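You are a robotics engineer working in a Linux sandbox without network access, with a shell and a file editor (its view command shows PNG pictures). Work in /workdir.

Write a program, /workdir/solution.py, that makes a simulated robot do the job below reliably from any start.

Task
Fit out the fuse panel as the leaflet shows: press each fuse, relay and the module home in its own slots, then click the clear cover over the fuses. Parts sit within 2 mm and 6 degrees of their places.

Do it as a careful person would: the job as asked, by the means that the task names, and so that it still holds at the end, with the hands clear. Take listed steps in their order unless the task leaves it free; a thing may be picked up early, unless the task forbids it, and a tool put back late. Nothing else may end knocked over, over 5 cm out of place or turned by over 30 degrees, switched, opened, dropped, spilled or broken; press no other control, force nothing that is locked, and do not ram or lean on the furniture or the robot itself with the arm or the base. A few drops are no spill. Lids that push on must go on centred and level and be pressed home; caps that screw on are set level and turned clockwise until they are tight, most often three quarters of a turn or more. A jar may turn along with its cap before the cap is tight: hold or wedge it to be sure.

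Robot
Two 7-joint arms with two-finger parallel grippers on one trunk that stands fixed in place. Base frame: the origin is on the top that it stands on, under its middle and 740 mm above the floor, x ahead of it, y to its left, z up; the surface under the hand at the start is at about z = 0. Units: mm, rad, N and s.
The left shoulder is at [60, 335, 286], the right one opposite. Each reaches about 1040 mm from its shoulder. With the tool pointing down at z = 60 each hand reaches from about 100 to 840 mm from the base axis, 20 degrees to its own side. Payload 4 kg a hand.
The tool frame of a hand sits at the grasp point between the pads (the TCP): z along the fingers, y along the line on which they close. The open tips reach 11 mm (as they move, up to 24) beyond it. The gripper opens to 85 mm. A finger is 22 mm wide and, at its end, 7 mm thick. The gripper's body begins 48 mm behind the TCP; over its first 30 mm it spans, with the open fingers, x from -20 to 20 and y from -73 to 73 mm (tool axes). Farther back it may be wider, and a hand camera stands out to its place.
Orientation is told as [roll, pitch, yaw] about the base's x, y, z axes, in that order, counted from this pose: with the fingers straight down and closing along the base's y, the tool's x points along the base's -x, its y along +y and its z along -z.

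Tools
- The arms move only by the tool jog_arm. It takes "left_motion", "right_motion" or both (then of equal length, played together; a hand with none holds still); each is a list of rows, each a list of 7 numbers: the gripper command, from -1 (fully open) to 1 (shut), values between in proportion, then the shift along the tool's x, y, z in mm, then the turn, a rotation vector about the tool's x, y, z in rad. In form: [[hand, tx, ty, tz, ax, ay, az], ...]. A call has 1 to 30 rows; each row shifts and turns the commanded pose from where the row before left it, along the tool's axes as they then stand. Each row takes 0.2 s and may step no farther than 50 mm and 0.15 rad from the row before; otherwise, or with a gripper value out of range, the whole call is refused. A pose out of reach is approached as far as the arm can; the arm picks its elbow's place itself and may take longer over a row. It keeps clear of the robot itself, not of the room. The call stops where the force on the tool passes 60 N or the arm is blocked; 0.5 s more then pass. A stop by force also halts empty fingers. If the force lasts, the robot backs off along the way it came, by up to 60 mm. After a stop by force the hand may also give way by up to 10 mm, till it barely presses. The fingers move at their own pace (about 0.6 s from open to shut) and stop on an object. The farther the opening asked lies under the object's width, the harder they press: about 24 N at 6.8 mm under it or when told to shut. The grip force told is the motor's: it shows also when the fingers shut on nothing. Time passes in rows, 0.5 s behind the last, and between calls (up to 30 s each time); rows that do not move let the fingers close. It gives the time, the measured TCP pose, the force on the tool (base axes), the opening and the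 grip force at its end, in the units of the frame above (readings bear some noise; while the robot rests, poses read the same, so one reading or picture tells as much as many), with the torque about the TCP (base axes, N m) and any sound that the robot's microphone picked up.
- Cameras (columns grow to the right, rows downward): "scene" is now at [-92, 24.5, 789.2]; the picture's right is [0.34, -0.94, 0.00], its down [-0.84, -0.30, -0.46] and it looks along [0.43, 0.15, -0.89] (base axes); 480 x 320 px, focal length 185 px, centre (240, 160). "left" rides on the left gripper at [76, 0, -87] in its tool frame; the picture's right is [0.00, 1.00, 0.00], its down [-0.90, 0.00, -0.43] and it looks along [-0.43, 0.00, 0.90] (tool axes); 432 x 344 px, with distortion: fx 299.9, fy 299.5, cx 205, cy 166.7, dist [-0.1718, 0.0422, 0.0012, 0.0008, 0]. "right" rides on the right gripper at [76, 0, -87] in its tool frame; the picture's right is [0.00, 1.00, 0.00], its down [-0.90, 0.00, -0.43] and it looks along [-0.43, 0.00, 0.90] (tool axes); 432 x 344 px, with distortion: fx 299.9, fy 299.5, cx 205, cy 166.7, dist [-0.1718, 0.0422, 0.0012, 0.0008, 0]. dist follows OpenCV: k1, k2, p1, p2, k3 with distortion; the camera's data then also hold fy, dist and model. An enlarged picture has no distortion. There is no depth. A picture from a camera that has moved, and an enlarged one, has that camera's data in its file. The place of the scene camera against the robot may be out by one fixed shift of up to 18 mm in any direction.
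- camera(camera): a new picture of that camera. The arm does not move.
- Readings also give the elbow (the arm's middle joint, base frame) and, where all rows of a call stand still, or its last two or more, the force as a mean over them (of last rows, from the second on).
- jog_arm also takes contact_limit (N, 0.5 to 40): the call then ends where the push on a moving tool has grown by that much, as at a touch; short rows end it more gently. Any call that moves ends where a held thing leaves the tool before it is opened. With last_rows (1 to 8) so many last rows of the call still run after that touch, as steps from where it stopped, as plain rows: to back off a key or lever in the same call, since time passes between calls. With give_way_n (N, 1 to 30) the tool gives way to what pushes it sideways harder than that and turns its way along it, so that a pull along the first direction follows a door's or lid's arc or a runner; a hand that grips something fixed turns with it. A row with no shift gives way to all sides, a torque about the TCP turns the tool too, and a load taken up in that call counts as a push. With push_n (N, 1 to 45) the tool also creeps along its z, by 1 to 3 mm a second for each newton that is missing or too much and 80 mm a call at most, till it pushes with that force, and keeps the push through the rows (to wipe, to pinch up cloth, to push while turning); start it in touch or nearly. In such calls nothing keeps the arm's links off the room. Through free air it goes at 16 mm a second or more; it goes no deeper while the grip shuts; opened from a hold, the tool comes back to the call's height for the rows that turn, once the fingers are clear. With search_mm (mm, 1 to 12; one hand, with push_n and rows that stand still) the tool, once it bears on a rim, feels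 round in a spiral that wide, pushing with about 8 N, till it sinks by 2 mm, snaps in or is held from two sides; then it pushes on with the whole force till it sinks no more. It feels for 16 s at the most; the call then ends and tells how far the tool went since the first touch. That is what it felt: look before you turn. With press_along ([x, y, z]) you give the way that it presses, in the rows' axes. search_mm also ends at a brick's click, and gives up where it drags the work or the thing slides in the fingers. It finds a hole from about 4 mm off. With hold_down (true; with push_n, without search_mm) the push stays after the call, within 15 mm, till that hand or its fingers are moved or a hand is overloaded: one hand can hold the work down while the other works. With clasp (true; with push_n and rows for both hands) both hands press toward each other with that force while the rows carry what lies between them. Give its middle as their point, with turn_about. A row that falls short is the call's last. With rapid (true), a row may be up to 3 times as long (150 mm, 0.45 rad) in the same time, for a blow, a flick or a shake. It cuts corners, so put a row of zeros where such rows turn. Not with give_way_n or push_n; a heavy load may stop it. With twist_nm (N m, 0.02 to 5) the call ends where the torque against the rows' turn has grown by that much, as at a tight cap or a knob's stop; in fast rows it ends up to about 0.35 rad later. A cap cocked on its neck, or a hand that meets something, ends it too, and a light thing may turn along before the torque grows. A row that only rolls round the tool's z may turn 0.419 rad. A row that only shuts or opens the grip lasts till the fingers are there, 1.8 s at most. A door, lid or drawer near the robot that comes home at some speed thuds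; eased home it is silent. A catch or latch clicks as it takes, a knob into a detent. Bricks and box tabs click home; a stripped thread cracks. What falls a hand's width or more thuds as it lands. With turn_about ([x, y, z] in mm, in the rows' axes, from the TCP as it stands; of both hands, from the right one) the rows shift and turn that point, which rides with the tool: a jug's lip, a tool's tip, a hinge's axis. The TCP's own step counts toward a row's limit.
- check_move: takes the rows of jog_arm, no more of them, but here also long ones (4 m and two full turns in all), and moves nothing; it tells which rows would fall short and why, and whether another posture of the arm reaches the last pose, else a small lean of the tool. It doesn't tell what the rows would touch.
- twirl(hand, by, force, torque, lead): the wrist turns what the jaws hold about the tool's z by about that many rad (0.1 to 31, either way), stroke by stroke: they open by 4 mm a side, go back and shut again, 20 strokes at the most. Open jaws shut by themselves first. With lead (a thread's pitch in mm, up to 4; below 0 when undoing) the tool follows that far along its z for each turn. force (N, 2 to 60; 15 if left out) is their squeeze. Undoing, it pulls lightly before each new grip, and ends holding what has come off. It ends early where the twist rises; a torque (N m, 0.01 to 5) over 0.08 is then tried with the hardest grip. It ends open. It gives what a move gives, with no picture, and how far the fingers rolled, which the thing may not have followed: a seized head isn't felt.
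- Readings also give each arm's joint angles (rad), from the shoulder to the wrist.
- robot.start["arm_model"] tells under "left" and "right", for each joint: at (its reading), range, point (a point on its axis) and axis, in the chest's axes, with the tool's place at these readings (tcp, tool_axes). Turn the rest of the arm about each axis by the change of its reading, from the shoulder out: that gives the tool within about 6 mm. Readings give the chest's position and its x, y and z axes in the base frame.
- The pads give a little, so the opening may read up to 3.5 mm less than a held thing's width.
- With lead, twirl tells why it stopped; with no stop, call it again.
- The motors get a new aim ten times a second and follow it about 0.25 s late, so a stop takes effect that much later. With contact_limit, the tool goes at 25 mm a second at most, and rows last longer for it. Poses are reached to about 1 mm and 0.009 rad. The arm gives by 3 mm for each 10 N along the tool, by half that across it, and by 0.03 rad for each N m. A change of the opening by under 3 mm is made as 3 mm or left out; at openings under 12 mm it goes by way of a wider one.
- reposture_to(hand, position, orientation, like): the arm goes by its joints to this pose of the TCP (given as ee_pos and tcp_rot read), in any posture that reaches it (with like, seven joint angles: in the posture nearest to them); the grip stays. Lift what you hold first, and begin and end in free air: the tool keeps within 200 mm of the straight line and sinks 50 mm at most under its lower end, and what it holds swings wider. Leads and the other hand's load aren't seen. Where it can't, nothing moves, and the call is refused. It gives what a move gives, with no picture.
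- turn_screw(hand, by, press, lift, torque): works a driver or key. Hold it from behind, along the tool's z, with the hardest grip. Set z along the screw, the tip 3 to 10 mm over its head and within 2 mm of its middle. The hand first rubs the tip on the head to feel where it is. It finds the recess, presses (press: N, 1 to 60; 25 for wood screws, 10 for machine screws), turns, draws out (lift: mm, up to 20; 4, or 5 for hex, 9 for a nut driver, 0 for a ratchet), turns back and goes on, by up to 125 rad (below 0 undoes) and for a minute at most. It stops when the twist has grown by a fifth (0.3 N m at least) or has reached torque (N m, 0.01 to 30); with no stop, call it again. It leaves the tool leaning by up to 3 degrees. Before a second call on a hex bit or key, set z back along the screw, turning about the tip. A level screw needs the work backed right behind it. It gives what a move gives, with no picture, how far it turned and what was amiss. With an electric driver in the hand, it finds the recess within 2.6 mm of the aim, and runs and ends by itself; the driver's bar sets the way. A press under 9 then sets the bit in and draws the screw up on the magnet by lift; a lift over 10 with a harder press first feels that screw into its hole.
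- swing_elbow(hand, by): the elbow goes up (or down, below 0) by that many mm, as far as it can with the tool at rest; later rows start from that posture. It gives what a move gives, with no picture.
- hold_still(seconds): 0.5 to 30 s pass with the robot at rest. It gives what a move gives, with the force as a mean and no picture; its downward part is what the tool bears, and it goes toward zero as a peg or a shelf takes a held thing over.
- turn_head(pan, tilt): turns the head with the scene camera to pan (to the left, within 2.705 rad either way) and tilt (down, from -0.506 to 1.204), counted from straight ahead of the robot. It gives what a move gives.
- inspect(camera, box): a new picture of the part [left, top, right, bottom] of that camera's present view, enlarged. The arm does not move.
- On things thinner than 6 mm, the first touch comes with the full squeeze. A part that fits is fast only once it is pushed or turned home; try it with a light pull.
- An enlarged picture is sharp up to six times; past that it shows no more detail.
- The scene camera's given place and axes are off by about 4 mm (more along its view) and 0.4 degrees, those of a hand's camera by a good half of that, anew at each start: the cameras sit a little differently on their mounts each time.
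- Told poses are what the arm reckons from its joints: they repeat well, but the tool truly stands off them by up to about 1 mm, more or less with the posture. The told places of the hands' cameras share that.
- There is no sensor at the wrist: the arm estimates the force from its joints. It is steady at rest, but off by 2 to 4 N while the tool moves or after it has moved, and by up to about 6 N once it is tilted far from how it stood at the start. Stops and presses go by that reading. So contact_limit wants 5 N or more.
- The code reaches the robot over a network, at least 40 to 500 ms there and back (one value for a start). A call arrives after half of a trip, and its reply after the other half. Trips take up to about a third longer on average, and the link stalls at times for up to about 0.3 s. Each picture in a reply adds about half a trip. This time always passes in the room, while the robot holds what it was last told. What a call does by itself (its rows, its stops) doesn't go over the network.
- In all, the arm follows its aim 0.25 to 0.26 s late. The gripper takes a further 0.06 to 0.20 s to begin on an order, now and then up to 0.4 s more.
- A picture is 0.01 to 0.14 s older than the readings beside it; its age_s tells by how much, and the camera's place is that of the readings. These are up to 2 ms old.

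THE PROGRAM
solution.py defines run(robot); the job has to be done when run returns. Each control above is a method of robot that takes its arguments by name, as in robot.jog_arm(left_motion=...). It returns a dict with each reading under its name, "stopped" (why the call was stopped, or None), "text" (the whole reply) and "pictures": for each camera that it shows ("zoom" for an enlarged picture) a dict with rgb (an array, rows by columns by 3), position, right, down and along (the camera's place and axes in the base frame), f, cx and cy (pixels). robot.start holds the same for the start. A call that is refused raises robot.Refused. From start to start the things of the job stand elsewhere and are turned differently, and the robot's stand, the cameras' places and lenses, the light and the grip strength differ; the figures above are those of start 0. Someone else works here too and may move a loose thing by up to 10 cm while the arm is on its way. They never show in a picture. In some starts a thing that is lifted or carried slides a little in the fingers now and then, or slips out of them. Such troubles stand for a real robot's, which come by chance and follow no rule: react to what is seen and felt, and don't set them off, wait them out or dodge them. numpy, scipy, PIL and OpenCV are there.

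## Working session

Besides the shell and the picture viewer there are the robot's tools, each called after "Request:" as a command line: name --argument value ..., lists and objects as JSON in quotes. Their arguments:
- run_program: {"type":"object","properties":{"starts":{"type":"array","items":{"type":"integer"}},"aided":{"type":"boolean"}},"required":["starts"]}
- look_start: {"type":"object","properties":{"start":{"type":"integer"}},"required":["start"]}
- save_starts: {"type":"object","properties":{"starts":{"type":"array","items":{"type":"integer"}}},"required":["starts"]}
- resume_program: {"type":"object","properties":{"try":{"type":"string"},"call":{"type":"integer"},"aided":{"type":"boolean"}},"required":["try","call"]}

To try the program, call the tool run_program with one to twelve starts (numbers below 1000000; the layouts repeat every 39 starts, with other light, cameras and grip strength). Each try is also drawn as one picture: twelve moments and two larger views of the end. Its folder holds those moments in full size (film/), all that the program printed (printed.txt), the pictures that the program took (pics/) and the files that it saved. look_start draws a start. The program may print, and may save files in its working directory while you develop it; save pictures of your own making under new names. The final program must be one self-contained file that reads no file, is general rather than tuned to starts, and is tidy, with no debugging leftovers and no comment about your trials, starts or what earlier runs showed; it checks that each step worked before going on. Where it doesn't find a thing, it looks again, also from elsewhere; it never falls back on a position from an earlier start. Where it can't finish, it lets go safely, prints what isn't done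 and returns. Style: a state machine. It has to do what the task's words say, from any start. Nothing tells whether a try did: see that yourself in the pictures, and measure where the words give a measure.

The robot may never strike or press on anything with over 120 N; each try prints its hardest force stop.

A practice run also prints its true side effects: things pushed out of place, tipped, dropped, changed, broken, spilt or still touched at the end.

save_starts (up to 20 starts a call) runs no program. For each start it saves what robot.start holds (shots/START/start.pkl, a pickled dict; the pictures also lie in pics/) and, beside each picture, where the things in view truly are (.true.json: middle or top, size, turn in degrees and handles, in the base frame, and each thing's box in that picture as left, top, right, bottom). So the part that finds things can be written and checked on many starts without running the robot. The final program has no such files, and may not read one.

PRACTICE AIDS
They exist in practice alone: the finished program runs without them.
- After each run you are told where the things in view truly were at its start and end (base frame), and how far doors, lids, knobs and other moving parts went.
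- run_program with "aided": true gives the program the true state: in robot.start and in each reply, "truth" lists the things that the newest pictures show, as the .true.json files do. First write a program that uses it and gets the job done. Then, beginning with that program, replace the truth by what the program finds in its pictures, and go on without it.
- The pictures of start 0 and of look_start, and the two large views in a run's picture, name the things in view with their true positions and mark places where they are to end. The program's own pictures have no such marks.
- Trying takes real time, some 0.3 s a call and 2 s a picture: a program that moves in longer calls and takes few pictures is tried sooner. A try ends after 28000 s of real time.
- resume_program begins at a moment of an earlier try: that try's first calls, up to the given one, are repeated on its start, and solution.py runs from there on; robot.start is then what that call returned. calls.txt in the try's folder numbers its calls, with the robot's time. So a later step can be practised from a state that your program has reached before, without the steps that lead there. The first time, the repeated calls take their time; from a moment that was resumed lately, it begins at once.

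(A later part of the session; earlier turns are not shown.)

```bash
cd /workdir && sed -n 420,860p solution.py
```

```text
        self.pick_cover, self.plug_cover, self.stall = pick_cover, plug_cover, stall
        self.height = self.size[2]
        self.centre = np.array([0, 0, self.height / 2])
        self.flips = [turn(Z, angle) for angle in ((0, PI) if len(rolls) == 1 else (0,))]
        self.radius = length(shape.corners - self.centre).max()


def with_blades(shape, blades, *measures):
    for x, y, across in blades:
        shape.blade(x, y, across, *measures)
    return shape


def fuse_shape():
    shape = Shape(0.9).box(4.4, 18.3, 0, 10.2, radius=0.4).box(5.4, 19.1, 10.2, 12.3, radius=0.4)
    return with_blades(shape, FUSE_BLADES, 5.2, 6.5, 0.65, 1.1)


def relay_shape():
    return with_blades(Shape(1.6).box(28, 28, 0, 26, radius=0.8), RELAY_BLADES, 6.3, 11, 0.8, 1.15)


def flasher_shape():
    shape = Shape(1.6, rolling=0.2).cone(15.3, 15.3, 0, 3).cone(15, 15, 3, 32).cone(15, 13, 32, 34)
    return with_blades(shape, FLASHER_BLADES, 6.3, 11, 0.8, 1.15)


def module_shape():
    shape = Shape(2.5).box(24, 58, 0, 44, radius=1.5)
    for y, width in MODULE_PLUGS:
        shape.box(10, width, -11, 0, y=y, radius=0.5, key=True)
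    return shape


def cover_shape():
    return Shape(3.0, clear=True).box(55.6, 87.6, 0, 23).box(8, 48, 23, 35, radius=1.0, key=True)


FUSE = Kind(fuse_shape(), (4.4, 18.3, 12.3), 6.5, [0], 5.0, 5.5, 4.7)
RELAY = Kind(relay_shape(), (28, 28, 26), 11, np.arange(4) * PI / 2, 10.5, 13, 5.5)
FLASHER = Kind(flasher_shape(), (30, 30, 34), 11, np.arange(12) * PI / 6, 14, 17, 5.5)
MODULE = Kind(module_shape(), (24, 58, 44), 11, [0, PI], 20, 20, 5.5)
COVER = Kind(cover_shape(), (55.6, 87.6, 35), 0, [0], 0, 10, 4.0)
RIB_SIZE, RIB_MIDDLE = np.array([8.0, 48.0, 12.0]), 29.0 * Z

Step = collections.namedtuple("Step", "name kind colour seat")

# The leaflet's steps in their order, with the seats in the panel's frame.
LEAFLET = (
    Step("red fuse (LAMP 10)", FUSE, "red", (-14, 72, BLOCK_TOP)),
    Step("orange fuse (DIAL 5)", FUSE, "orange", (-14, 45, BLOCK_TOP)),
    Step("green fuse (MAIN 30)", FUSE, "green", (-14, 18, BLOCK_TOP)),
    Step("yellow fuse (FAN 20)", FUSE, "yellow", (-40, 72, BLOCK_TOP)),
    Step("blue fuse (IGN 15)", FUSE, "blue", (-40, 45, BLOCK_TOP)),
    Step("purple fuse (TAIL 3)", FUSE, "purple", (-40, 18, BLOCK_TOP)),
    Step("black relay (START)", RELAY, "grey", (33, 72, PANEL_TOP)),
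    Step("blue relay (BEAM)", RELAY, "blue", (33, 26, PANEL_TOP)),
    Step("black relay (HORN)", RELAY, "grey", (33, -20, PANEL_TOP)),
    Step("ignition module", MODULE, "orange", (-25, -56, PANEL_TOP)),
    Step("flasher relay", FLASHER, "grey", (33, -70, PANEL_TOP)),
    Step("fuse cover", COVER, "grey", (*BLOCK_PLACE, PANEL_TOP)),
)


def colours_of(kind):
    return {step.colour for step in LEAFLET if step.kind is kind}


def panel_shape():
    """The panel with the mouths of its slots; its frame lies on the bench under its middle, x toward the relays."""
    shape = Shape(2.0).box(120, 192, 4, PANEL_TOP).box(50, 82, PANEL_TOP, BLOCK_TOP, *BLOCK_PLACE)
    shape.samples[shape.samples[:, 2] < PANEL_TOP - 0.1, 14] = 0
    shape.box(127, 226, 0, 4, radius=1.0, weight=0.1)
    for _, kind, _, (x, y, z) in LEAFLET:
        blades = {FUSE: FUSE_BLADES, RELAY: RELAY_BLADES, FLASHER: FLASHER_BLADES}.get(kind, ())
        wide, narrow = (8.0, 3.6) if kind is FUSE else (8.85, 3.3)
        for blade_x, blade_y, across in blades:
            size = (wide, narrow) if across is X else (narrow, wide)
            shape.mark(*size, z, x + blade_x, y + blade_y, key=True)
        for plug_y, width in MODULE_PLUGS if kind is MODULE else ():
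            shape.mark(13.1, width + 2.3, z, x, y + plug_y, key=True)
    return shape


def fixture_shape():
    """The panel, its bolts and the three wooden holders beside it."""
    shape = Shape(3.0).box(120, 192, 4, PANEL_TOP).box(50, 82, PANEL_TOP, BLOCK_TOP, *BLOCK_PLACE).box(127, 226, 0, 4)
    for x, y in itertools.product((-51, 51), (-104.5, 104.5)):
        shape.box(10, 10, 4, 9, x, y)
    return shape.box(108, 108, 0, 14, -10, -200).box(52, 88, 0, 14, 103, -190).box(116, 96, 0, 14, -6, 195)


def surroundings_shape():
    """The room to keep out of, in the panel's frame: the wire spool, the gearbox station and the window."""
    shape = Shape(12.0).cone(75, 75, 0, 125, 335, 420).box(32, 84, 0, 116, 168, -490).box(50, 110, 0, 25, 168, -490)
    for radius, x, y in ((24, 38, -390), (20, 83, -455), (27, -7, -460)):
        shape.cone(radius, radius, 0, 20, x, y)
    shape.spacing = 2000.0
    return shape.box(300, 520, 0, 25, 90, -775).box(220, 460, 0, 270, 350, -680).box(100, 2400, 0, 900, 480)


def feet_shape():
    """The feet of the head's post and of the two arms."""
    return Shape(10.0).cone(51, 51, -200, 400).cone(46, 46, -200, 400, 60, 330).cone(46, 46, -200, 400, 60, -330)


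def leaflet_shape():
    """The leaning sheet; its frame lies in the middle of its foot, x toward its back."""
    return Shape(8.0).solid(rectangle(200, 420, 0, x=100), rectangle(4, 420, 265, x=137))


PANEL, FIXTURE, SURROUNDINGS = panel_shape(), fixture_shape(), surroundings_shape()
BENCH_TOP, FEET, SHEET = Shape(2000.0).box(3000, 3000, -50, 0), feet_shape(), leaflet_shape()


# ------------------------------------------------------------------------------------------------------ the gripper

PAD_HALF, PAD_ROUND = 11.0, 5.2
CAMERA_MOUNT = frame((76, 0, -87), Y, (-0.4302, 0, 0.9027))


def tip_depth(opening):
    """How far the fingertips reach beyond the TCP."""
    return np.sqrt(58.1 ** 2 - (opening / 2 - 5.2) ** 2) - 33.5


def fingertip(opening, lean, onto=16):
    """The tool's pose in a frame that lies under its lowest point, z down, when it leans about its closing line. The
    frame moves from the pads' middle toward their lower corner by `onto` mm for each rad of lean."""
    foot = np.clip(-onto * lean, -PAD_HALF, PAD_HALF)
    overhang = (PAD_HALF - abs(foot)) * abs(np.sin(lean))
    return shift(z=-overhang) @ turn(Y, lean) @ shift(-foot, 0, -tip_depth(opening))


def add_hand(shape, opening):
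    """Adds the pads' backings, the knuckles, the gripper's body, the camera and the wrist."""
    tip = tip_depth(opening)
    shape.spacing = 4.0
    for side in (-1, 1):
        shape.box(15, 7.5, tip - 37.5, tip - 6, y=side * (opening / 2 + 10.4), weight=0)
        shape.box(39, 28, tip - 62, tip - 35, y=side * (opening / 2 + 17), weight=0)
    shape.spacing = 12.0
    shape.box(40, 132, -85, -48, weight=0).box(76, 76, -150, -78, weight=0).box(88, 88, -330, -150, weight=0)
    return shape


@functools.lru_cache(maxsize=64)
def pad_shape(opening):
    """The hand as a camera sees it: only the pads have edges to be fitted."""
    tip, shape = tip_depth(opening), Shape(1.2)
    arc = [(PAD_HALF + PAD_ROUND * (np.cos(a) - 1), tip + PAD_ROUND * (np.sin(a) - 1))
           for a in np.linspace(0, PI / 2, 7)]
    outline = [(PAD_HALF, tip - 37.45)] + arc + [(-x, z) for x, z in arc[::-1]] + [(-PAD_HALF, tip - 37.45)]
    for side, layer in itertools.product((-1, 1), ((0.1, 1.6), (1.6, 6.7))):
        shape.solid(*([(x, side * (opening / 2 + depth), z) for x, z in outline] for depth in layer), smooth=True)
    heel = shape.samples[:, 2] < tip - 37.4
    shape.samples[heel, 13] = 0
    shape.samples[heel & (shape.samples[:, 0] < PAD_HALF - 0.1), 14] = 0
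    return add_hand(shape, opening)


@functools.lru_cache(maxsize=64)
def hand_shape(opening, trim=0.0):
    """The room that the hand takes up, with its fingertips shorter by `trim`."""
    tip, shape = tip_depth(opening), Shape(2.0)
    for side in (-1, 1):
        shape.box(2 * PAD_HALF, 6.7, tip - 37.45, tip - trim, y=side * (opening / 2 + 3.35))
    return add_hand(shape, opening)


@functools.lru_cache(maxsize=64)
def whole_hand_shape(opening, trim=0.0):
    return copy.deepcopy(hand_shape(opening, trim)).box(66, 50, -128, -72, x=68)


# --------------------------------------------------------------------------------------------------------- one hand

WRIST_LENGTH, ARM_LENGTH = 309.5, 722.0
JOINT_STIFFNESS = np.array([1.2e6] * 4 + [3e5] * 3)


class Setback(Exception):
    """A step did not work; the state machine decides how to go on."""


class Hand:
    """One arm with its gripper and camera."""

    def __init__(self, robot, readings, name):
        self.robot, self.readings, self.name = robot, readings, name
        self.side = 1 if name == "left" else -1
        self.shoulder = np.array([60.0, 335.0 * self.side, 286.0])
        self.lens = robot.start["pictures"][name]
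        self.mount = CAMERA_MOUNT
        self.asked_opening = 85.0
        self.sighted = None
        self.heard = []
        self.rest = pointing_down(self.shoulder + (250, 230 * self.side, 60), 0.7 * self.side)

    @property
    def pose(self):
        """The tool's pose. A picture's camera data tell it more exactly than the readings do."""
        if self.sighted is not None:
            return self.sighted
        axes = Rotation.from_euler("xyz", self.readings[self.name + "_tcp_rot"]).as_matrix()
        return pose(self.readings[self.name + "_ee_pos"], axes * (-1, 1, -1))

    @property
    def joints(self):
        return np.array(self.readings[self.name + "_joint angles"])

    @property
    def opening(self):
        return self.readings[self.name + "_grip_width"]

    @property
    def shape(self):
        return hand_shape(round(self.opening, 1))

    @property
    def looks(self):
        return pad_shape(round(self.opening, 1))

    @property
    def is_holding(self):
        return self.asked_opening == 0 and self.opening > 2.5

    @property
    def snapped(self):
        return self.heard[-1:] in (["snap"], ["click"])

    @property
    def give(self):
        """How far, and which way, the tool yields to each newton that pushes it up."""
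        model, bent, joints = self.robot.start["arm_model"][self.name], np.eye(4), []
        for angle, at, point, axis in zip(self.joints, model["at"], np.array(model["point"]), model["axis"]):
            joints.append((apply(bent, point), bent[:3, :3] @ axis))
            bent = bent @ pose(point) @ turn(axis, angle - at) @ pose(-point)
        levers = np.array([np.cross(axis, apply(bent, model["tcp"]) - point) for point, axis in joints])
        return levers.T @ (levers[:, 2] / JOINT_STIFFNESS) + 0.16 * (Z + self.pose[2, 2] * self.pose[:3, 2])

    def motion(self, rows):
        grip = 1 - 2 * self.asked_opening / 85
        return {self.name + "_motion": [[grip] + [float(value) for value in row] for row in rows]}

    def jog(self, rows, **options):
        """Plays the rows and tells why they were stopped, if they were."""
        for first in range(0, len(rows), 30):
            reply = self.robot.jog_arm(**self.motion(rows[first:first + 30]), **options)
            self.readings.update(reply)
            self.sighted = None
            self.heard += re.findall(r"snap|click|pop", "".join(re.findall(r"heard:.*", reply["text"])))
            if reply["stopped"]:
                return reply["stopped"]
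        return None

    def grip(self, opening):
        self.asked_opening = float(np.clip(opening, 0, 85))
        self.jog([np.zeros(6)])

    def move(self, *goals, pace=45.0, **options):
        """Goes through the poses on straight lines, `pace` mm a row at most."""
        return self.jog(rows_through(subdivided([self.pose, *goals], pace)), **options)

    def set_down(self):
        """Lowers what the hand holds till it touches, and lets go."""
        self.move(shift(z=-self.pose[2, 3]) @ self.pose, pace=2.5, contact_limit=6)
        self.grip(self.opening + 12)
        self.move(self.pose @ shift(z=-45), pace=10)

    def press(self, home, stall, forces):
        """Pushes the tool down to `home` against a resistance that begins `stall` mm above it, with one force after
        the other till something snaps, and eases off. The arm's give is made up for, so that the push is straight."""
        give, aim = self.give, self.pose
        path = [shift(z=stall) @ home, pose(Z * stall - give * 12) @ home]
        for force in forces:
            path.append(pose(-give * force) @ home)
            stopped = self.jog(rows_through(subdivided([aim, *path], 3.0)))
            if stopped:
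                raise Setback(f"the push was stopped ({stopped})")
            aim, path = path[-1], []
            if self.snapped:
                break
        self.jog(rows_through([aim, self.pose]))

    def bearings(self, tool):
        """A pose told as the wrist's distance and heading from the shoulder, the TCP's height, the turn of the
        wrist and the lean of the tool. Paths that are straight in these keep the joints within their ranges."""
        wrist = apply(tool, -WRIST_LENGTH * Z) - self.shoulder
        lean = unit(np.cross(-Z, tool[:3, 2])) * np.arccos(np.clip(-tool[2, 2], -1, 1))
        roll = wrap(heading_of((turn(lean, -1) @ tool)[:3, 0]) - heading_of(wrist))
        return np.r_[length(wrist[:2]), heading_of(wrist), tool[2, 3], roll, lean]

    def pose_at(self, bearings):
        distance, heading, height, roll = bearings[:4]
        tool = turn(bearings[4:], 1) @ pointing_down((0, 0, 0), heading + roll)
        place = self.shoulder + distance * toward(heading) + WRIST_LENGTH * tool[:3, 2]
        return pose((place[0], place[1], height)) @ tool

    def route(self, goal, height):
        """The poses of a way that rises to the height, swings round the shoulder and comes down to the goal."""
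        start, end = self.bearings(self.pose), self.bearings(goal)
        wound = -self.side * self.joints[6]
        start[3] = wound + wrap(start[3] - wound)
        if abs(end[3] - start[3]) > PI and abs(end[3]) > 3.0:
            end[3] = start[3] + wrap(end[3] - start[3])
        for bearings in (start, end):
            bearings[2] = max(bearings[2], height)
            rise = apply(self.pose_at(bearings), -WRIST_LENGTH * Z)[2] - self.shoulder[2]
            bearings[0] = min(bearings[0], np.sqrt(ARM_LENGTH ** 2 - rise ** 2))
        count = 1 + int(length((end - start) * (0.01, 4, 0, 1.5, 2, 2, 2)))
        return [self.pose_at(start + (end - start) * k / count) for k in range(count + 1)] + [goal]

    def travel(self, route):
        goal = route[-1]
        stopped = self.move(*route)
        if not stopped and not self.is_at(goal):
            stopped = self.move(goal)
        if stopped or not self.is_at(goal):
            raise Setback(f"the {self.name} hand did not get where it was sent ({stopped})")

    def untwist(self):
        """Brings the arm back to its usual posture, elbow up and wrist bent down, while the tool stays where it is."""
        if self.joints[5] < 0 or np.abs(wrap(self.joints[[2, 4]])).max() > 1.2:
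            start = self.robot.start[self.name + "_joint angles"]
            like = [float(angle) for angle in (self.joints[0], start[1], 0, start[3], 0, start[5], 0)]
            self.readings.update(self.robot.reposture_to(
                hand=self.name, position=list(self.readings[self.name + "_ee_pos"]),
                orientation=list(self.readings[self.name + "_tcp_rot"]), like=like))
            self.sighted = None

    def is_at(self, goal):
        distance, angle = apart(self.pose, goal)
        return distance < 4 and angle < 0.04

    def spans(self, tool, margin=0.0):
        """Whether the arm's length suits a pose."""
        return 250 + margin < length(apply(tool, -WRIST_LENGTH * Z) - self.shoulder) < ARM_LENGTH - margin

    def strain(self, tool):
        """How near a pose takes the arm to being stretched out or folded up (0 to 1)."""
        return abs(length(apply(tool, -WRIST_LENGTH * Z) - self.shoulder) - 470) / 250

    def reaches(self, route):
        """Whether the arm can go through these poses."""
        try:
            rows = rows_through([self.pose, *route])
            return "fall short" not in self.robot.check_move(**self.motion(rows))["text"]
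        except self.robot.Refused:
            return False

    def picture(self, point, radius):
        """An enlarged picture of a ball round a point that is given in the tool's frame."""
        local = apply(inverse(self.mount), point)
        slope = local[:2] / max(local[2], 1)
        spread = min(slope @ slope, 2.0)
        bend = self.lens.get("dist", (0, 0))
        middle = (self.lens["cx"], self.lens["cy"]) + self.lens["f"] * slope * (
            1 + bend[0] * spread + bend[1] * spread ** 2)
        picture = enlarged(self.robot, self.name, middle, self.lens["f"] * radius / max(local[2], 1))
        self.sighted = told_camera(picture) @ inverse(CAMERA_MOUNT)
        return picture

    def locate(self):
        """Learns the tool's exact pose from the data that come with a picture."""
        self.picture((0, 0, 0), 20)

    def look(self, point, radius, blockers=()):
        """A view of a ball round a point, in the base frame."""
        picture = self.picture(apply(inverse(self.pose), point), radius)
        return View(picture, self.pose @ self.mount, [(self.looks, self.pose), *blockers])

    def look_in_hand(self, point, radius):
        """The same in the tool's frame."""
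        return View(self.picture(point, radius), self.mount, [(self.looks, np.eye(4))])

    def calibrate(self):
        """Finds how the camera really sits on the gripper from pictures of the finger pads."""
        count = 0
        for opening in (60, 45, 85):
            self.grip(opening)
            view = View(self.picture((6, 0, 4), opening / 2 + 10), self.mount)
            guesses = [pose(self.mount[:3, 2] * depth) for depth in (-6, -3, 0, 3, 6)]
            fit = search(self.looks, [view], guesses, 2 if count else 8,
                         (4, 4, 4, 0.001, 0.001, 0.003), slide=self.mount[:3, 2])[0]
            if fit.score > 0.55:
                count += 1
                self.mount = turn(rotvec(fit.pose), -1 / count) @ pose(-fit.pose[:3, 3] / count) @ self.mount
        return count > 1


def told_camera(picture):
    return frame(picture["position"], picture["right"], picture["along"])


def enlarged(robot, camera, middle, half_height):
    size = np.array(robot.start["pictures"][camera]["rgb"].shape[1::-1])
    half = size / size[1] * np.clip(half_height, size[1] / 12, size[1] / 2)
    middle = np.clip(middle, half, size - half)
    box = [int(round(edge)) for edge in np.r_[middle - half, middle + half]]
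    return robot.inspect(camera=camera, box=box)["pictures"]["zoom"]


def subdivided(poses, pace):
    """The poses with enough others between them that each step makes a row."""
    steps = [poses[0]]
    for end in poses[1:]:
        start = steps[-1]
        twist, way = rotvec(start[:3, :3].T @ end[:3, :3]), end[:3, 3] - start[:3, 3]
        count = int(np.ceil(max(length(way) / pace, length(twist) / 0.145) - 1e-4))
        steps += [pose(way * k / count) @ start @ turn(twist, k / count) for k in range(1, count + 1)]
    return steps if len(steps) > 1 else steps * 2


def rows_through(poses):
    steps = [inverse(start) @ end for start, end in zip(poses, poses[1:])]
    return [np.r_[step[:3, 3], rotvec(step)] for step in steps]


# -------------------------------------------------------------------------------------------------------- the bench

# In the panel's frame: where the hands meet, the bench's near edge (x) and its left end (y).
MEETING_PLACE = np.array([130.0, 0.0, 95.0])
NEAR_EDGE, LEFT_END = -320.0, 585.0
EDGE_MARGIN = 150.0


class Thing:
    """A part as it was last seen."""

    def __init__(self, kind, colour, where):
        self.kind, self.colour, self.pose = kind, colour, where

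    @property
    def place(self):
        return apply(self.pose, self.kind.centre)

    def suits(self, step):
        return (self.kind, self.colour) == (step.kind, step.colour)

    def covers(self, place, eye):
```

```bash
cd /workdir && sed -n 860,1270p solution.py
```

```text
    def covers(self, place, eye):
        """Whether a place that is seen from the eye may be a spot on this part."""
        back = inverse(self.pose)
        return self.kind.shape.hides(apply(back, [place + 5 * unit(place - eye)]), apply(back, eye), 2)[0]


class Bench:
    """Where everything is known to be."""

    def __init__(self):
        self.panel = self.sheet = None
        self.loose, self.fitted, self.taken_places, self.tight_places = [], [], [], []

    def seat(self, step):
        return self.panel @ pose(step.seat)

    @property
    def open_steps(self):
        return [step for step in LEAFLET if step not in self.fitted]

    @property
    def things(self):
        return self.loose + [Thing(step.kind, step.colour, self.seat(step)) for step in self.fitted]

    @property
    def furniture(self):
        found = [(FEET, np.eye(4)), (SURROUNDINGS, self.panel), (SHEET, self.sheet)]
        return [(shape, where) for shape, where in found if where is not None]

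    @property
    def tall_obstacles(self):
        return [(BENCH_TOP, np.eye(4))] + self.furniture

    def low_obstacles(self, place, *without, within=130):
        return [(FIXTURE, self.panel)] + [(thing.kind.shape, thing.pose) for thing in self.things
                                          if thing not in without and length(thing.place[:2] - place[:2]) < within]

    def obstacles(self, place, *without):
        return self.tall_obstacles + self.low_obstacles(place, *without)

    def neighbours(self, thing):
        """The loose parts that lie within a hand's breadth of one, the nearest first."""
        gaps = {other: clearance(thing.kind.shape, thing.pose, [(other.kind.shape, other.pose)])
                for other in self.loose if other is not thing}
        return sorted((other for other in gaps if gaps[other] < 40), key=gaps.get)

    def hidden_share(self, thing, eye):
        """How much of a part the things round it hide from an eye."""
        body = apply(thing.pose, thing.kind.centre + CELLS[::37] * thing.kind.size)
        return np.any([shape.hides(apply(inverse(where), body), apply(inverse(where), eye))
                       for shape, where in self.low_obstacles(thing.place, thing)], 0).mean()

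    def explains(self, place, colour, eye, doubting):
        """Whether a spot belongs to a known part. In doubt, a loose one counts only if its colour is the same."""
        return any(thing.covers(place, eye) and not (doubting and thing in self.loose and thing.colour != colour)
                   for thing in self.things)

    def in_socket(self, thing):
        """Whether a part is a fuse that has got into the module's wider socket."""
        return thing.kind is FUSE and np.abs(thing.place - apply(self.panel, WIDE_SOCKET)).max() < 9

    def grasps(self, thing):
        return grasps_of(thing) + drags_of(thing) + (socket_grasps(self.panel) if self.in_socket(thing) else [])

    def floor(self, kind, points, without=None):
        """The height of the highest surface that could bear a kind of part under each point, give or take a few mm."""
        supports = [(FIXTURE, self.panel)] + [(thing.kind.shape, thing.pose) for thing in self.things
                                              if thing.kind.radius > kind.radius and thing.kind is not without]
        heights, sky = np.zeros(len(points)), 200
        for shape, where in supports:
            enter, leave = shape.crossings(apply(inverse(where), points * (1, 1, 0) + sky * Z), -where[2:3, :3])
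            tops = np.where(enter < leave, sky - enter, 0)
            tops[points[:, 2:] < tops - np.clip(0.3 * tops, 3, 7)] = 0
            heights = np.maximum(heights, tops.max(1))
        return heights

    def footings(self, kind, view, place):
        """The likely points of support of a part that the view shows at a place; it may be seen through the cover."""
        rise, levels = kind.size[0] / 2, np.arange(60.0, -1, -1)
        feet = np.array([view.on_level(view.project(place), level + rise) for level in levels]) - rise * Z
        return feet[list({np.argmax(self.floor(kind, feet, without) >= levels - 0.5) for without in (None, COVER)})]

    def settled(self, kind, where, eye):
        """A fitted pose slid along the line of sight till it rests on what lies under it. An upright part is left
        as it is, since its contacts may reach into a hole."""
        if kind.reach and where[2, 2] > 0.75:
            return where
        corners = apply(where, kind.shape.corners)
        gap = (corners[:, 2] - self.floor(kind, corners)).min()
        sight = apply(where, kind.centre) - eye
        return pose(-sight * gap / sight[2]) @ where if abs(gap) < 4 + length(sight) / 100 else where

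    def may_be_cover(self, fit, view):
        """Whether one view's fit of the clear cover is to be trusted. That is so on the bare bench alone: the edges of
        the panel and of the parts in it make up many a false cover."""
        return (apply(fit.pose, COVER.shape.corners)[:, 2].min() < 8
                and clearance(COVER.shape, fit.pose, self.furniture + [(FIXTURE, self.panel)]) > -5
                and (fit.score > 0.7 or rib_contrast(view, apply(fit.pose, RIB_MIDDLE), fit.pose[:3, 1]) > 0.1))

    def overstep(self, place):
        """How far a place lies out in the margin along the bench's edges."""
        x, y, _ = apply(inverse(self.panel), place)
        return max(EDGE_MARGIN - min(x - NEAR_EDGE, LEFT_END - y), 0)

    def free_places(self, hands):
        """Places on the bare bench that the hands reach well, the roomiest first."""
        places = apply(self.panel, list(itertools.product(range(-150, 190, 20), range(-340, 341, 20), [8.0])))
        loose = [(thing.kind.shape, thing.pose) for thing in self.loose]
        room = np.minimum(room_at(places, self.furniture + [(FIXTURE, self.panel)] + loose), 55)
        for place in self.taken_places:
            room = np.minimum(room, length(places - place) - 50)
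        stretch = np.max([np.abs(length(places[:, :2] - hand.shoulder[:2]) - 470) for hand in hands], 0)
        merits = (room - 0.03 * length(places - apply(self.panel, MEETING_PLACE)) - np.maximum(stretch - 170, 0)
                  - np.maximum(130 - FEET.clearance(places), 0))
        return places[np.argsort(-merits)] * (1, 1, 0)

    def ways_out(self, thing, off_centre):
        """The level shifts by which a part can be dragged without running into anything or nearing the bench's edge,
        the roomiest end first; places that have proved too tight come later. A part that is pressed off its centre
        tips over when it is drawn to that side."""
        shape, low = thing.kind.shape, self.low_obstacles(thing.place, thing, within=260)
        outline = apply(thing.pose, np.vstack([shape.corners, shape.samples[::5, :3]])) + 1.5 * Z
        ring = np.array([(thing.kind.radius + gap) * toward(angle) for gap in (0, 8, 16, 24)
                         for angle in np.arange(12) * PI / 6])
        tall, found = self.furniture, []
        for heading in np.arange(16) * PI / 8:
            for distance in [*range(5, 80, 5), *range(80, 161, 10)]:
                way = distance * toward(heading)
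                end = (thing.place + way)[None]
                if (room_at(outline + way, low + tall).min() < min(0, room_at(outline, low + tall).min()) - 0.3
                        or self.overstep(end[0]) > self.overstep(thing.place) + 2):
                    break
                around = end * (1, 1, 0) + ring + (self.floor(thing.kind, end)[0] + 2) * Z
                crowding = (room_at(around, low + tall) < 0).mean()
                cost = 100 * crowding - 0.3 * min(room_at(end, tall)[0], 100) + 0.05 * distance
                cost += 15 * sum(length(end[0] - place) < 15 for place in self.tight_places)
                cost += 0.3 * self.overstep(end[0])
                found.append((cost + 25 * max(off_centre @ toward(heading), 0), way))
        return [way for _, way in sorted(found, key=lambda entry: entry[0]) if length(way) > 14]


# ------------------------------------------------------------------------------------------------- spotting the parts

HUES = {"red": 350, "orange": 30, "yellow": 49, "green": 135, "blue": 218, "purple": 268}
CELLS = np.array(list(itertools.product((np.arange(10) + 0.5) / 10 - 0.5, repeat=3)))

# For each size of spot: how far round it the bench is bare, the contrast that it usually has, and what it may be.
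SPOT_SIZES = ((18, 0.35, (FUSE,)), (32, 0.27, (RELAY, FLASHER)), (60, 0.19, (COVER,)), (32, 0.5, (COVER,)))


def top_view(view, middle, radius, step, height):
    """A picture's tones as seen from straight above, the points that they belong to, and which of these show."""
    offsets = np.arange(-radius, radius + 1, step)
    points = np.stack([*np.meshgrid(offsets, offsets), np.zeros((len(offsets),) * 2)], -1) + (*middle[:2], height)
    tones = cv2.remap(view.blurred(1.2), view.project(points).astype(np.float32), None, cv2.INTER_LINEAR)
    coarse = points[::3, ::3]
    shown = view.shows(coarse.reshape(-1, 3)).reshape(coarse.shape[:2])
    return tones, points, shown.repeat(3, 0).repeat(3, 1)[:len(offsets), :len(offsets)]


def peaks(scores, least, apart_by):
    """The cells that beat all others near them, the best first."""
    best = cv2.dilate(scores.astype(np.float32), np.ones((2 * apart_by + 1,) * 2))
    cells = np.argwhere((scores.astype(np.float32) >= best) & (scores > least))
    return sorted(map(tuple, cells), key=lambda cell: -scores[cell])


def spots(view, middle, radius, size, least, sides):
    """Places whose colour differs from what lies about `size` mm round them, the plainest first. Of twelve sides,
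    so many count as `sides` tells: those that differ least."""
    cells = 8
    tones, points, shown = top_view(view, middle, radius + size, size / cells, min(20, size - 12))
    tones = cv2.GaussianBlur(tones * np.float32((0.3, 1, 1)), (0, 0), 1.2)
    contrasts = []
    for angle in np.arange(12) * PI / 6:
        roll = np.round(cells * toward(angle)[:2]).astype(int)
        contrast = length(tones - np.roll(tones, roll, (0, 1)))
        contrasts.append(np.where(np.roll(shown, roll, (0, 1)), contrast, np.inf))
    contrasts = np.sort(contrasts, 0)
    scores = np.where(shown & np.isfinite(contrasts[8]), contrasts[:sides].mean(0), 0)
    scores, points = scores[cells:-cells, cells:-cells], points[cells:-cells, cells:-cells]
    return [points[cell] for cell in peaks(scores, least, 5)]


def red_patches(view, middle, radius, least):
    """Places where a patch of the module's size is redder than the bench, the reddest first."""
    tones, points, shown = top_view(view, middle, radius + 25, 5, 20)
    redness = np.clip(tones[..., 1] - np.median(tones[..., 1]), 0, 0.4) * shown
    return [points[cell] for cell in peaks(cv2.blur(redness, (11, 11)), least, 8)]


def panel_places(view):
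    """Places where a grey slab of the panel's size lies on the yellowish bench, the likeliest first."""
    step = 6
    tones, points, shown = top_view(view, (300, 0), 720, step, PANEL_TOP)
    greyness = np.where(shown, tones[..., 2], 0).astype(np.float32)
    sides = [np.roll(cv2.blur(greyness, box), roll, (0, 1))
             for box, roll in (((5, 30), (0, 14)), ((5, 30), (0, -14)), ((20, 5), (23, 0)), ((20, 5), (-23, 0)))]
    scores = cv2.blur(greyness, (19, 31)) - np.sort(sides, 0)[1:].mean(0)
    return [points[cell] * (1, 1, 0) for cell in peaks(scores * (np.abs(points[..., 0] - 300) < 200), 0.05, 10)]


def colours_at(view, points):
    """The colours that the view shows at these points, and how vivid each is."""
    pixels = view.project(points[view.shows(points)]).round().astype(int)
    colours = view.rgb[pixels[:, 1], pixels[:, 0]].astype(float) if len(pixels) else np.zeros((1, 3))
    return colours, np.ptp(colours, axis=1) / (colours.max(1) + 150)


def colour_at(view, points, vivid=False):
    """The name of the colour that the view shows at these points, or at the most vivid of them: glare washes out
    a fuse's upper face, but not its sides. Overexposed orange looks yellow, so a yellow that bright counts as white."""
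    colours, vividness = colours_at(view, points)
    brightness = colours.max(1)
    if not brightness.any():
        return None
    if vivid:
        colours = colours[vividness >= np.percentile(vividness, 90)]
    else:
        colours = colours[brightness <= max(240, np.percentile(brightness, 20))]
    hue, saturation, value = cv2.cvtColor(np.median(colours, 0).astype(np.float32)[None, None], cv2.COLOR_RGB2HSV)[0, 0]
    name = min(HUES, key=lambda name: abs(wrap(np.radians(hue - HUES[name]))))
    palest = 0.42 if name == "orange" else 0.2 if name == "yellow" and vivid else 0.3
    faintest = 0.06 if vivid else 0.15
    overexposed = vivid and name == "yellow" and value > 249
    if saturation > palest and saturation * value / (value + 150) > faintest and not overexposed:
        return name
    return "white" if vivid and value > 205 else "grey"


def colour_of(view, kind, where):
    inside = kind.size - 0.8 if kind is FUSE else (0.9 if kind is MODULE else 0.7) * kind.size
    colour = colour_at(view, apply(where, kind.centre + CELLS * inside), vivid=kind in (FUSE, MODULE))
    return "orange" if kind is MODULE and colour == "red" else colour


def standing_out(view, kind, where):
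    """By how much a part's body differs more from nearly all that lies round it than it does in itself."""
    points = apply(where, kind.centre + CELLS * kind.size)
    pixels = view.project(points[view.shows(points)])
    if len(pixels) < 0.15 * len(points):
        return 0.0
    outside = cv2.fillConvexPoly(np.ones(view.rgb.shape[:2], np.uint8), cv2.convexHull(pixels.astype(np.int32)), 0)
    distances = cv2.distanceTransform(outside, cv2.DIST_L2, 3) * view.pixel_size(points).mean() / np.sqrt(kind.radius)
    tones = view.blurred(1.2) * (0.3, 1, 1)
    contrasts = length(tones - np.median(tones[distances == 0], 0))
    return np.percentile(contrasts[(distances > 0.5) & (distances < 1)], 15) - np.median(contrasts[distances == 0])


def resting_poses(kind, place, odd):
    """The poses in which a part usually rests at a place, or the odd ones: tilted, on end or sunk in a hole."""
    lying = [turn(Y, PI / 2) @ turn(Z, roll) for roll in kind.rolls[::1 + 2 * (kind is FLASHER)]]
    attitudes = [np.eye(4)] if kind is COVER else lying
    if odd:
        tilt = 0.55 if kind is FUSE else 0.3
        attitudes = [turn(axis, tilt) @ attitude for attitude in attitudes[:2] for axis in (X, Y, -X, -Y)]
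        attitudes += [turn(X, PI), turn(X, PI / 2)]
        attitudes += [turn(Y, PI / 2), turn(Y, PI - 0.4)] if kind is COVER else [np.eye(4)]
    rests = [(attitude, 0) for attitude in attitudes]
    if odd and kind is not COVER and place[2] > 10:
        rests += [(turn(Y, tilt), HOLE_DEPTH) for tilt in ((0, 0.5) if kind is FUSE else (0,))]
    return [pose(place - Z * (apply(attitude, kind.shape.corners - kind.centre)[:, 2].min() + sunk))
            @ turn(Z, heading) @ attitude @ pose(-kind.centre)
            for attitude, sunk in rests for heading in np.arange(24) * PI / 12]


def recognise(kind, view, place, odd):
    """The best fit of a kind of part that rests near a place."""
    tilt = 0.25 if odd else 0.06
    return search(kind.shape, [view], resting_poses(kind, place, odd), 4 + kind.radius / 2,
                  (9, 9, 3, tilt, tilt, 1))[0]


def whiteness(view, points, blur=1.2):
    columns, rows = np.moveaxis(np.clip(view.project(points).round().astype(int), 0, view.size - 1), -1, 0)
    tones = view.blurred(blur)
    return (tones[..., 0] - length(tones[..., 1:]))[rows, columns]


def rib_contrast(view, middles, ways):
    """By how much bars as long as the cover's rib, with these middles and directions, are whiter than their flanks.
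    A bar that is seen end on counts for little."""
    sideways = np.cross(ways, unit(middles - view.eye))
    bars = np.array([middles + along * ways for along in range(-20, 21, 5)])
    left, bar, right = (whiteness(view, bars + side * unit(sideways)) for side in (-13, 0, 13))
    contrast = (bar.min(0) + bar.mean(0)) / 2 - np.maximum(np.median(left, 0), np.median(right, 0))
    return np.clip(contrast, -0.1, 0.6) * length(sideways)


def white_bars(views, middle, obstacles):
    """Poses, y along the bar, of the likeliest white bars that views from several sides show in free space."""
    points = np.mgrid[-140:141:4, -140:141:4, 6:110:4].reshape(3, -1).T + middle * (1, 1, 0)
    glow = np.sort([whiteness(view, points, 2.0) - whiteness(view, points, 12.0) for view in views], 0)[:2].sum(0)
    points = points[np.argsort(-glow)[:4000]]
    points = points[room_at(points, obstacles) > 5][:800]
    ways = np.array([np.cos(pitch) * toward(heading) + np.sin(pitch) * Z
                     for heading in np.arange(20) * PI / 20 for pitch in np.arange(-5, 6) * 0.18])
    scores, found = sum(rib_contrast(view, points[:, None], ways) for view in views), []
    while len(found) < 5 and scores.max(initial=0) > 0:
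        place, way = np.unravel_index(scores.argmax(), scores.shape)
        found.append(frame(points[place], Z, ways[way]) @ turn(X, PI / 2))
        scores[length(points - points[place]) < 20] = 0
    return found


def cover_round(rib, views):
    """The best fit of the cover with its rib about in a pose, however it is rolled about it."""
    def best_of(guesses, reach):
        return max((refine(COVER.shape, views, guess, (3, 3, 3, 0.1, 0.1, 0.1), reach) for guess in guesses),
                   key=lambda fit: fit.merit)

    rough = best_of([rib @ turn(Y, roll) @ pose(-RIB_MIDDLE) for roll in np.arange(20) * PI / 10], 4).pose
    return best_of([rough @ shift(0, y, z) for y, z in itertools.product((0, -3, 3), repeat=2)], 2.5)


def rolled(kind, where):
    """The poses that a part's body can't tell from the given one."""
    return [where @ turn(Z, roll) for roll in kind.rolls]


# -------------------------------------------------------------------------------------------------- choosing a grasp

PLUG, OFFER, FETCH, DRAG = "plug", "offer", "fetch", "drag"
TIP_TRIM, LEAST_CLEARANCE = 2.0, 1.2
MOST_LEAN = 0.85
PLUG_LEANS = (0, 0.25, -0.25, 0.4, -0.4)


class Grasp:
    """A way to take a part: to plug it in as it is held, to offer it to the other hand, or only to fetch it."""

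    def __init__(self, purpose, tool, width, handle, back, cost):
        self.purpose, self.tool, self.width, self.cost = purpose, tool, width, cost
        self.handle, self.back, self.opening = handle, back, 0.0
        self.off_centre = np.zeros(3)

    @property
    def share(self):
        """How much of the piece that is gripped lies between the pads."""
        inside = apply(inverse(self.tool), self.handle)
        return ((np.abs(inside[:, 0]) < PAD_HALF - 0.3) & (inside[:, 2] < tip_depth(self.width) - 1)).mean()

    def vantage(self, kind):
        """The tool's pose for the last look before the fingers go down."""
        return self.tool @ shift(z=-28 - kind.radius / 3)

    def fit_in(self, thing, obstacles):
        """Draws the hand back and narrows it till it touches nothing else; tells whether a hold is left."""
        if self.purpose == DRAG:
            return clearance(whole_hand_shape(0), self.tool, obstacles) >= LEAST_CLEARANCE
        while self.share >= 0.22:
            room = clearance(whole_hand_shape(round(self.width), TIP_TRIM), self.tool, obstacles)
            for play in (12, 7, 4.5) if room >= LEAST_CLEARANCE else ():
                room = clearance(whole_hand_shape(round(self.width + play), TIP_TRIM), self.tool,
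                                 obstacles + [(thing.kind.shape, thing.pose)])
                if room >= LEAST_CLEARANCE:
                    self.opening = self.width + play
                    return True
            self.tool = pose(self.back * np.clip(LEAST_CLEARANCE + 0.05 - room, 0.3, 2)) @ self.tool
        return False


def grasps_of(thing):
    """All the ways to take a part, whatever stands round it."""
    kind, where = thing.kind, thing.pose
    upright = where[2, 2] > 0.8
    if kind is FLASHER and abs(where[2, 2]) < 0.7:
        where = where @ turn(Z, heading_of(where[2, :2]))
    size = RIB_SIZE if kind is COVER and upright else kind.size
    centre = Z * (kind.height - size[2] / 2)
    axes, found = where[:3, :3].T, []
    for closing, facing in itertools.product(range(3), (1, -1)):
        down = max({0, 1, 2} - {closing}, key=lambda index: abs(axes[index, 2]))
        side = 3 - closing - down
        contacts = kind.reach * (closing == 2)
        width = size[closing] + contacts
        if abs(axes[closing, 2]) > 0.5 or width > 70:
            continue
        square = frame(apply(where, centre - Z * contacts / 2), facing * axes[side],
                       -np.sign(axes[down, 2]) * axes[down])
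        depth, handle = min(size[down] / 2 + 1.5, 9), apply(where, centre + CELLS * size)
        if kind is FLASHER and side == 2:
            handle = apply(square, CELLS * (kind.height, kind.size[0], 4) + 2.5 * Z)
        leans = (0, 0.3, -0.3, 0.6, -0.55, 0.8, 1.1) + (-0.75,) * (kind is COVER)
        ways = [(FETCH, along * size[side], depth, lean, 5 + 2 * abs(along) + 6 * (contacts > 0) + width / 50)
                for along in ((0, 0.5, -0.5, 0.9, -0.9) if kind is FUSE else (0, 0.3, -0.3)) for lean in leans]
        any_side = kind in (RELAY, FLASHER)
        if upright and (closing == 0 or any_side):
            ways += [(PLUG, 0, kind.plug_cover - size[2] / 2 + 3 * abs(lean), lean, 0) for lean in PLUG_LEANS]
        if side == 2 and facing == -1 and kind is not COVER and (closing == 1 or any_side):
            along = kind.height / 2 - kind.pick_cover + PAD_HALF
            ways += [(OFFER, along, depth, lean, 1) for lean in ((0,) if kind is FUSE else (0, 0.2, -0.2))]
        for purpose, along, depth, lean, cost in ways:
            tool = square @ shift(along, 0, depth) @ fingertip(width, lean)
            if tool[2, 2] < (-0.4 if purpose == FETCH else -0.7):
                awry = laying_down(kind, inverse(tool) @ where)[1] if purpose == FETCH else 0
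                cost += 3 * abs(lean) + 2 * (lean < -0.5 or lean > 0.7) + 5 * awry
                if kind is COVER and not upright or kind is MODULE and purpose == PLUG:
                    handle = apply(square @ shift(along), CELLS * (30, width, size[down]))
                    cost += 8 * awry
                found.append(Grasp(purpose, tool, width, handle, -square[:3, 2], cost))
    return found


def socket_grasps(panel):
    """The ways to take a fuse by its ends with the fingertips on the panel, however it leans in the socket."""
    mouth, width = panel @ pose(WIDE_SOCKET), FUSE.size[1]
    handle = apply(mouth, 3 * (CELLS + Z))
    return [Grasp(FETCH, mouth @ frame(-0.7 * Z, side, -Z) @ shift(along) @ fingertip(width, 0), width, handle, Z, cost)
            for side in (X, -X) for along, cost in ((0, -3), (6, -2), (-6, -2))]
```

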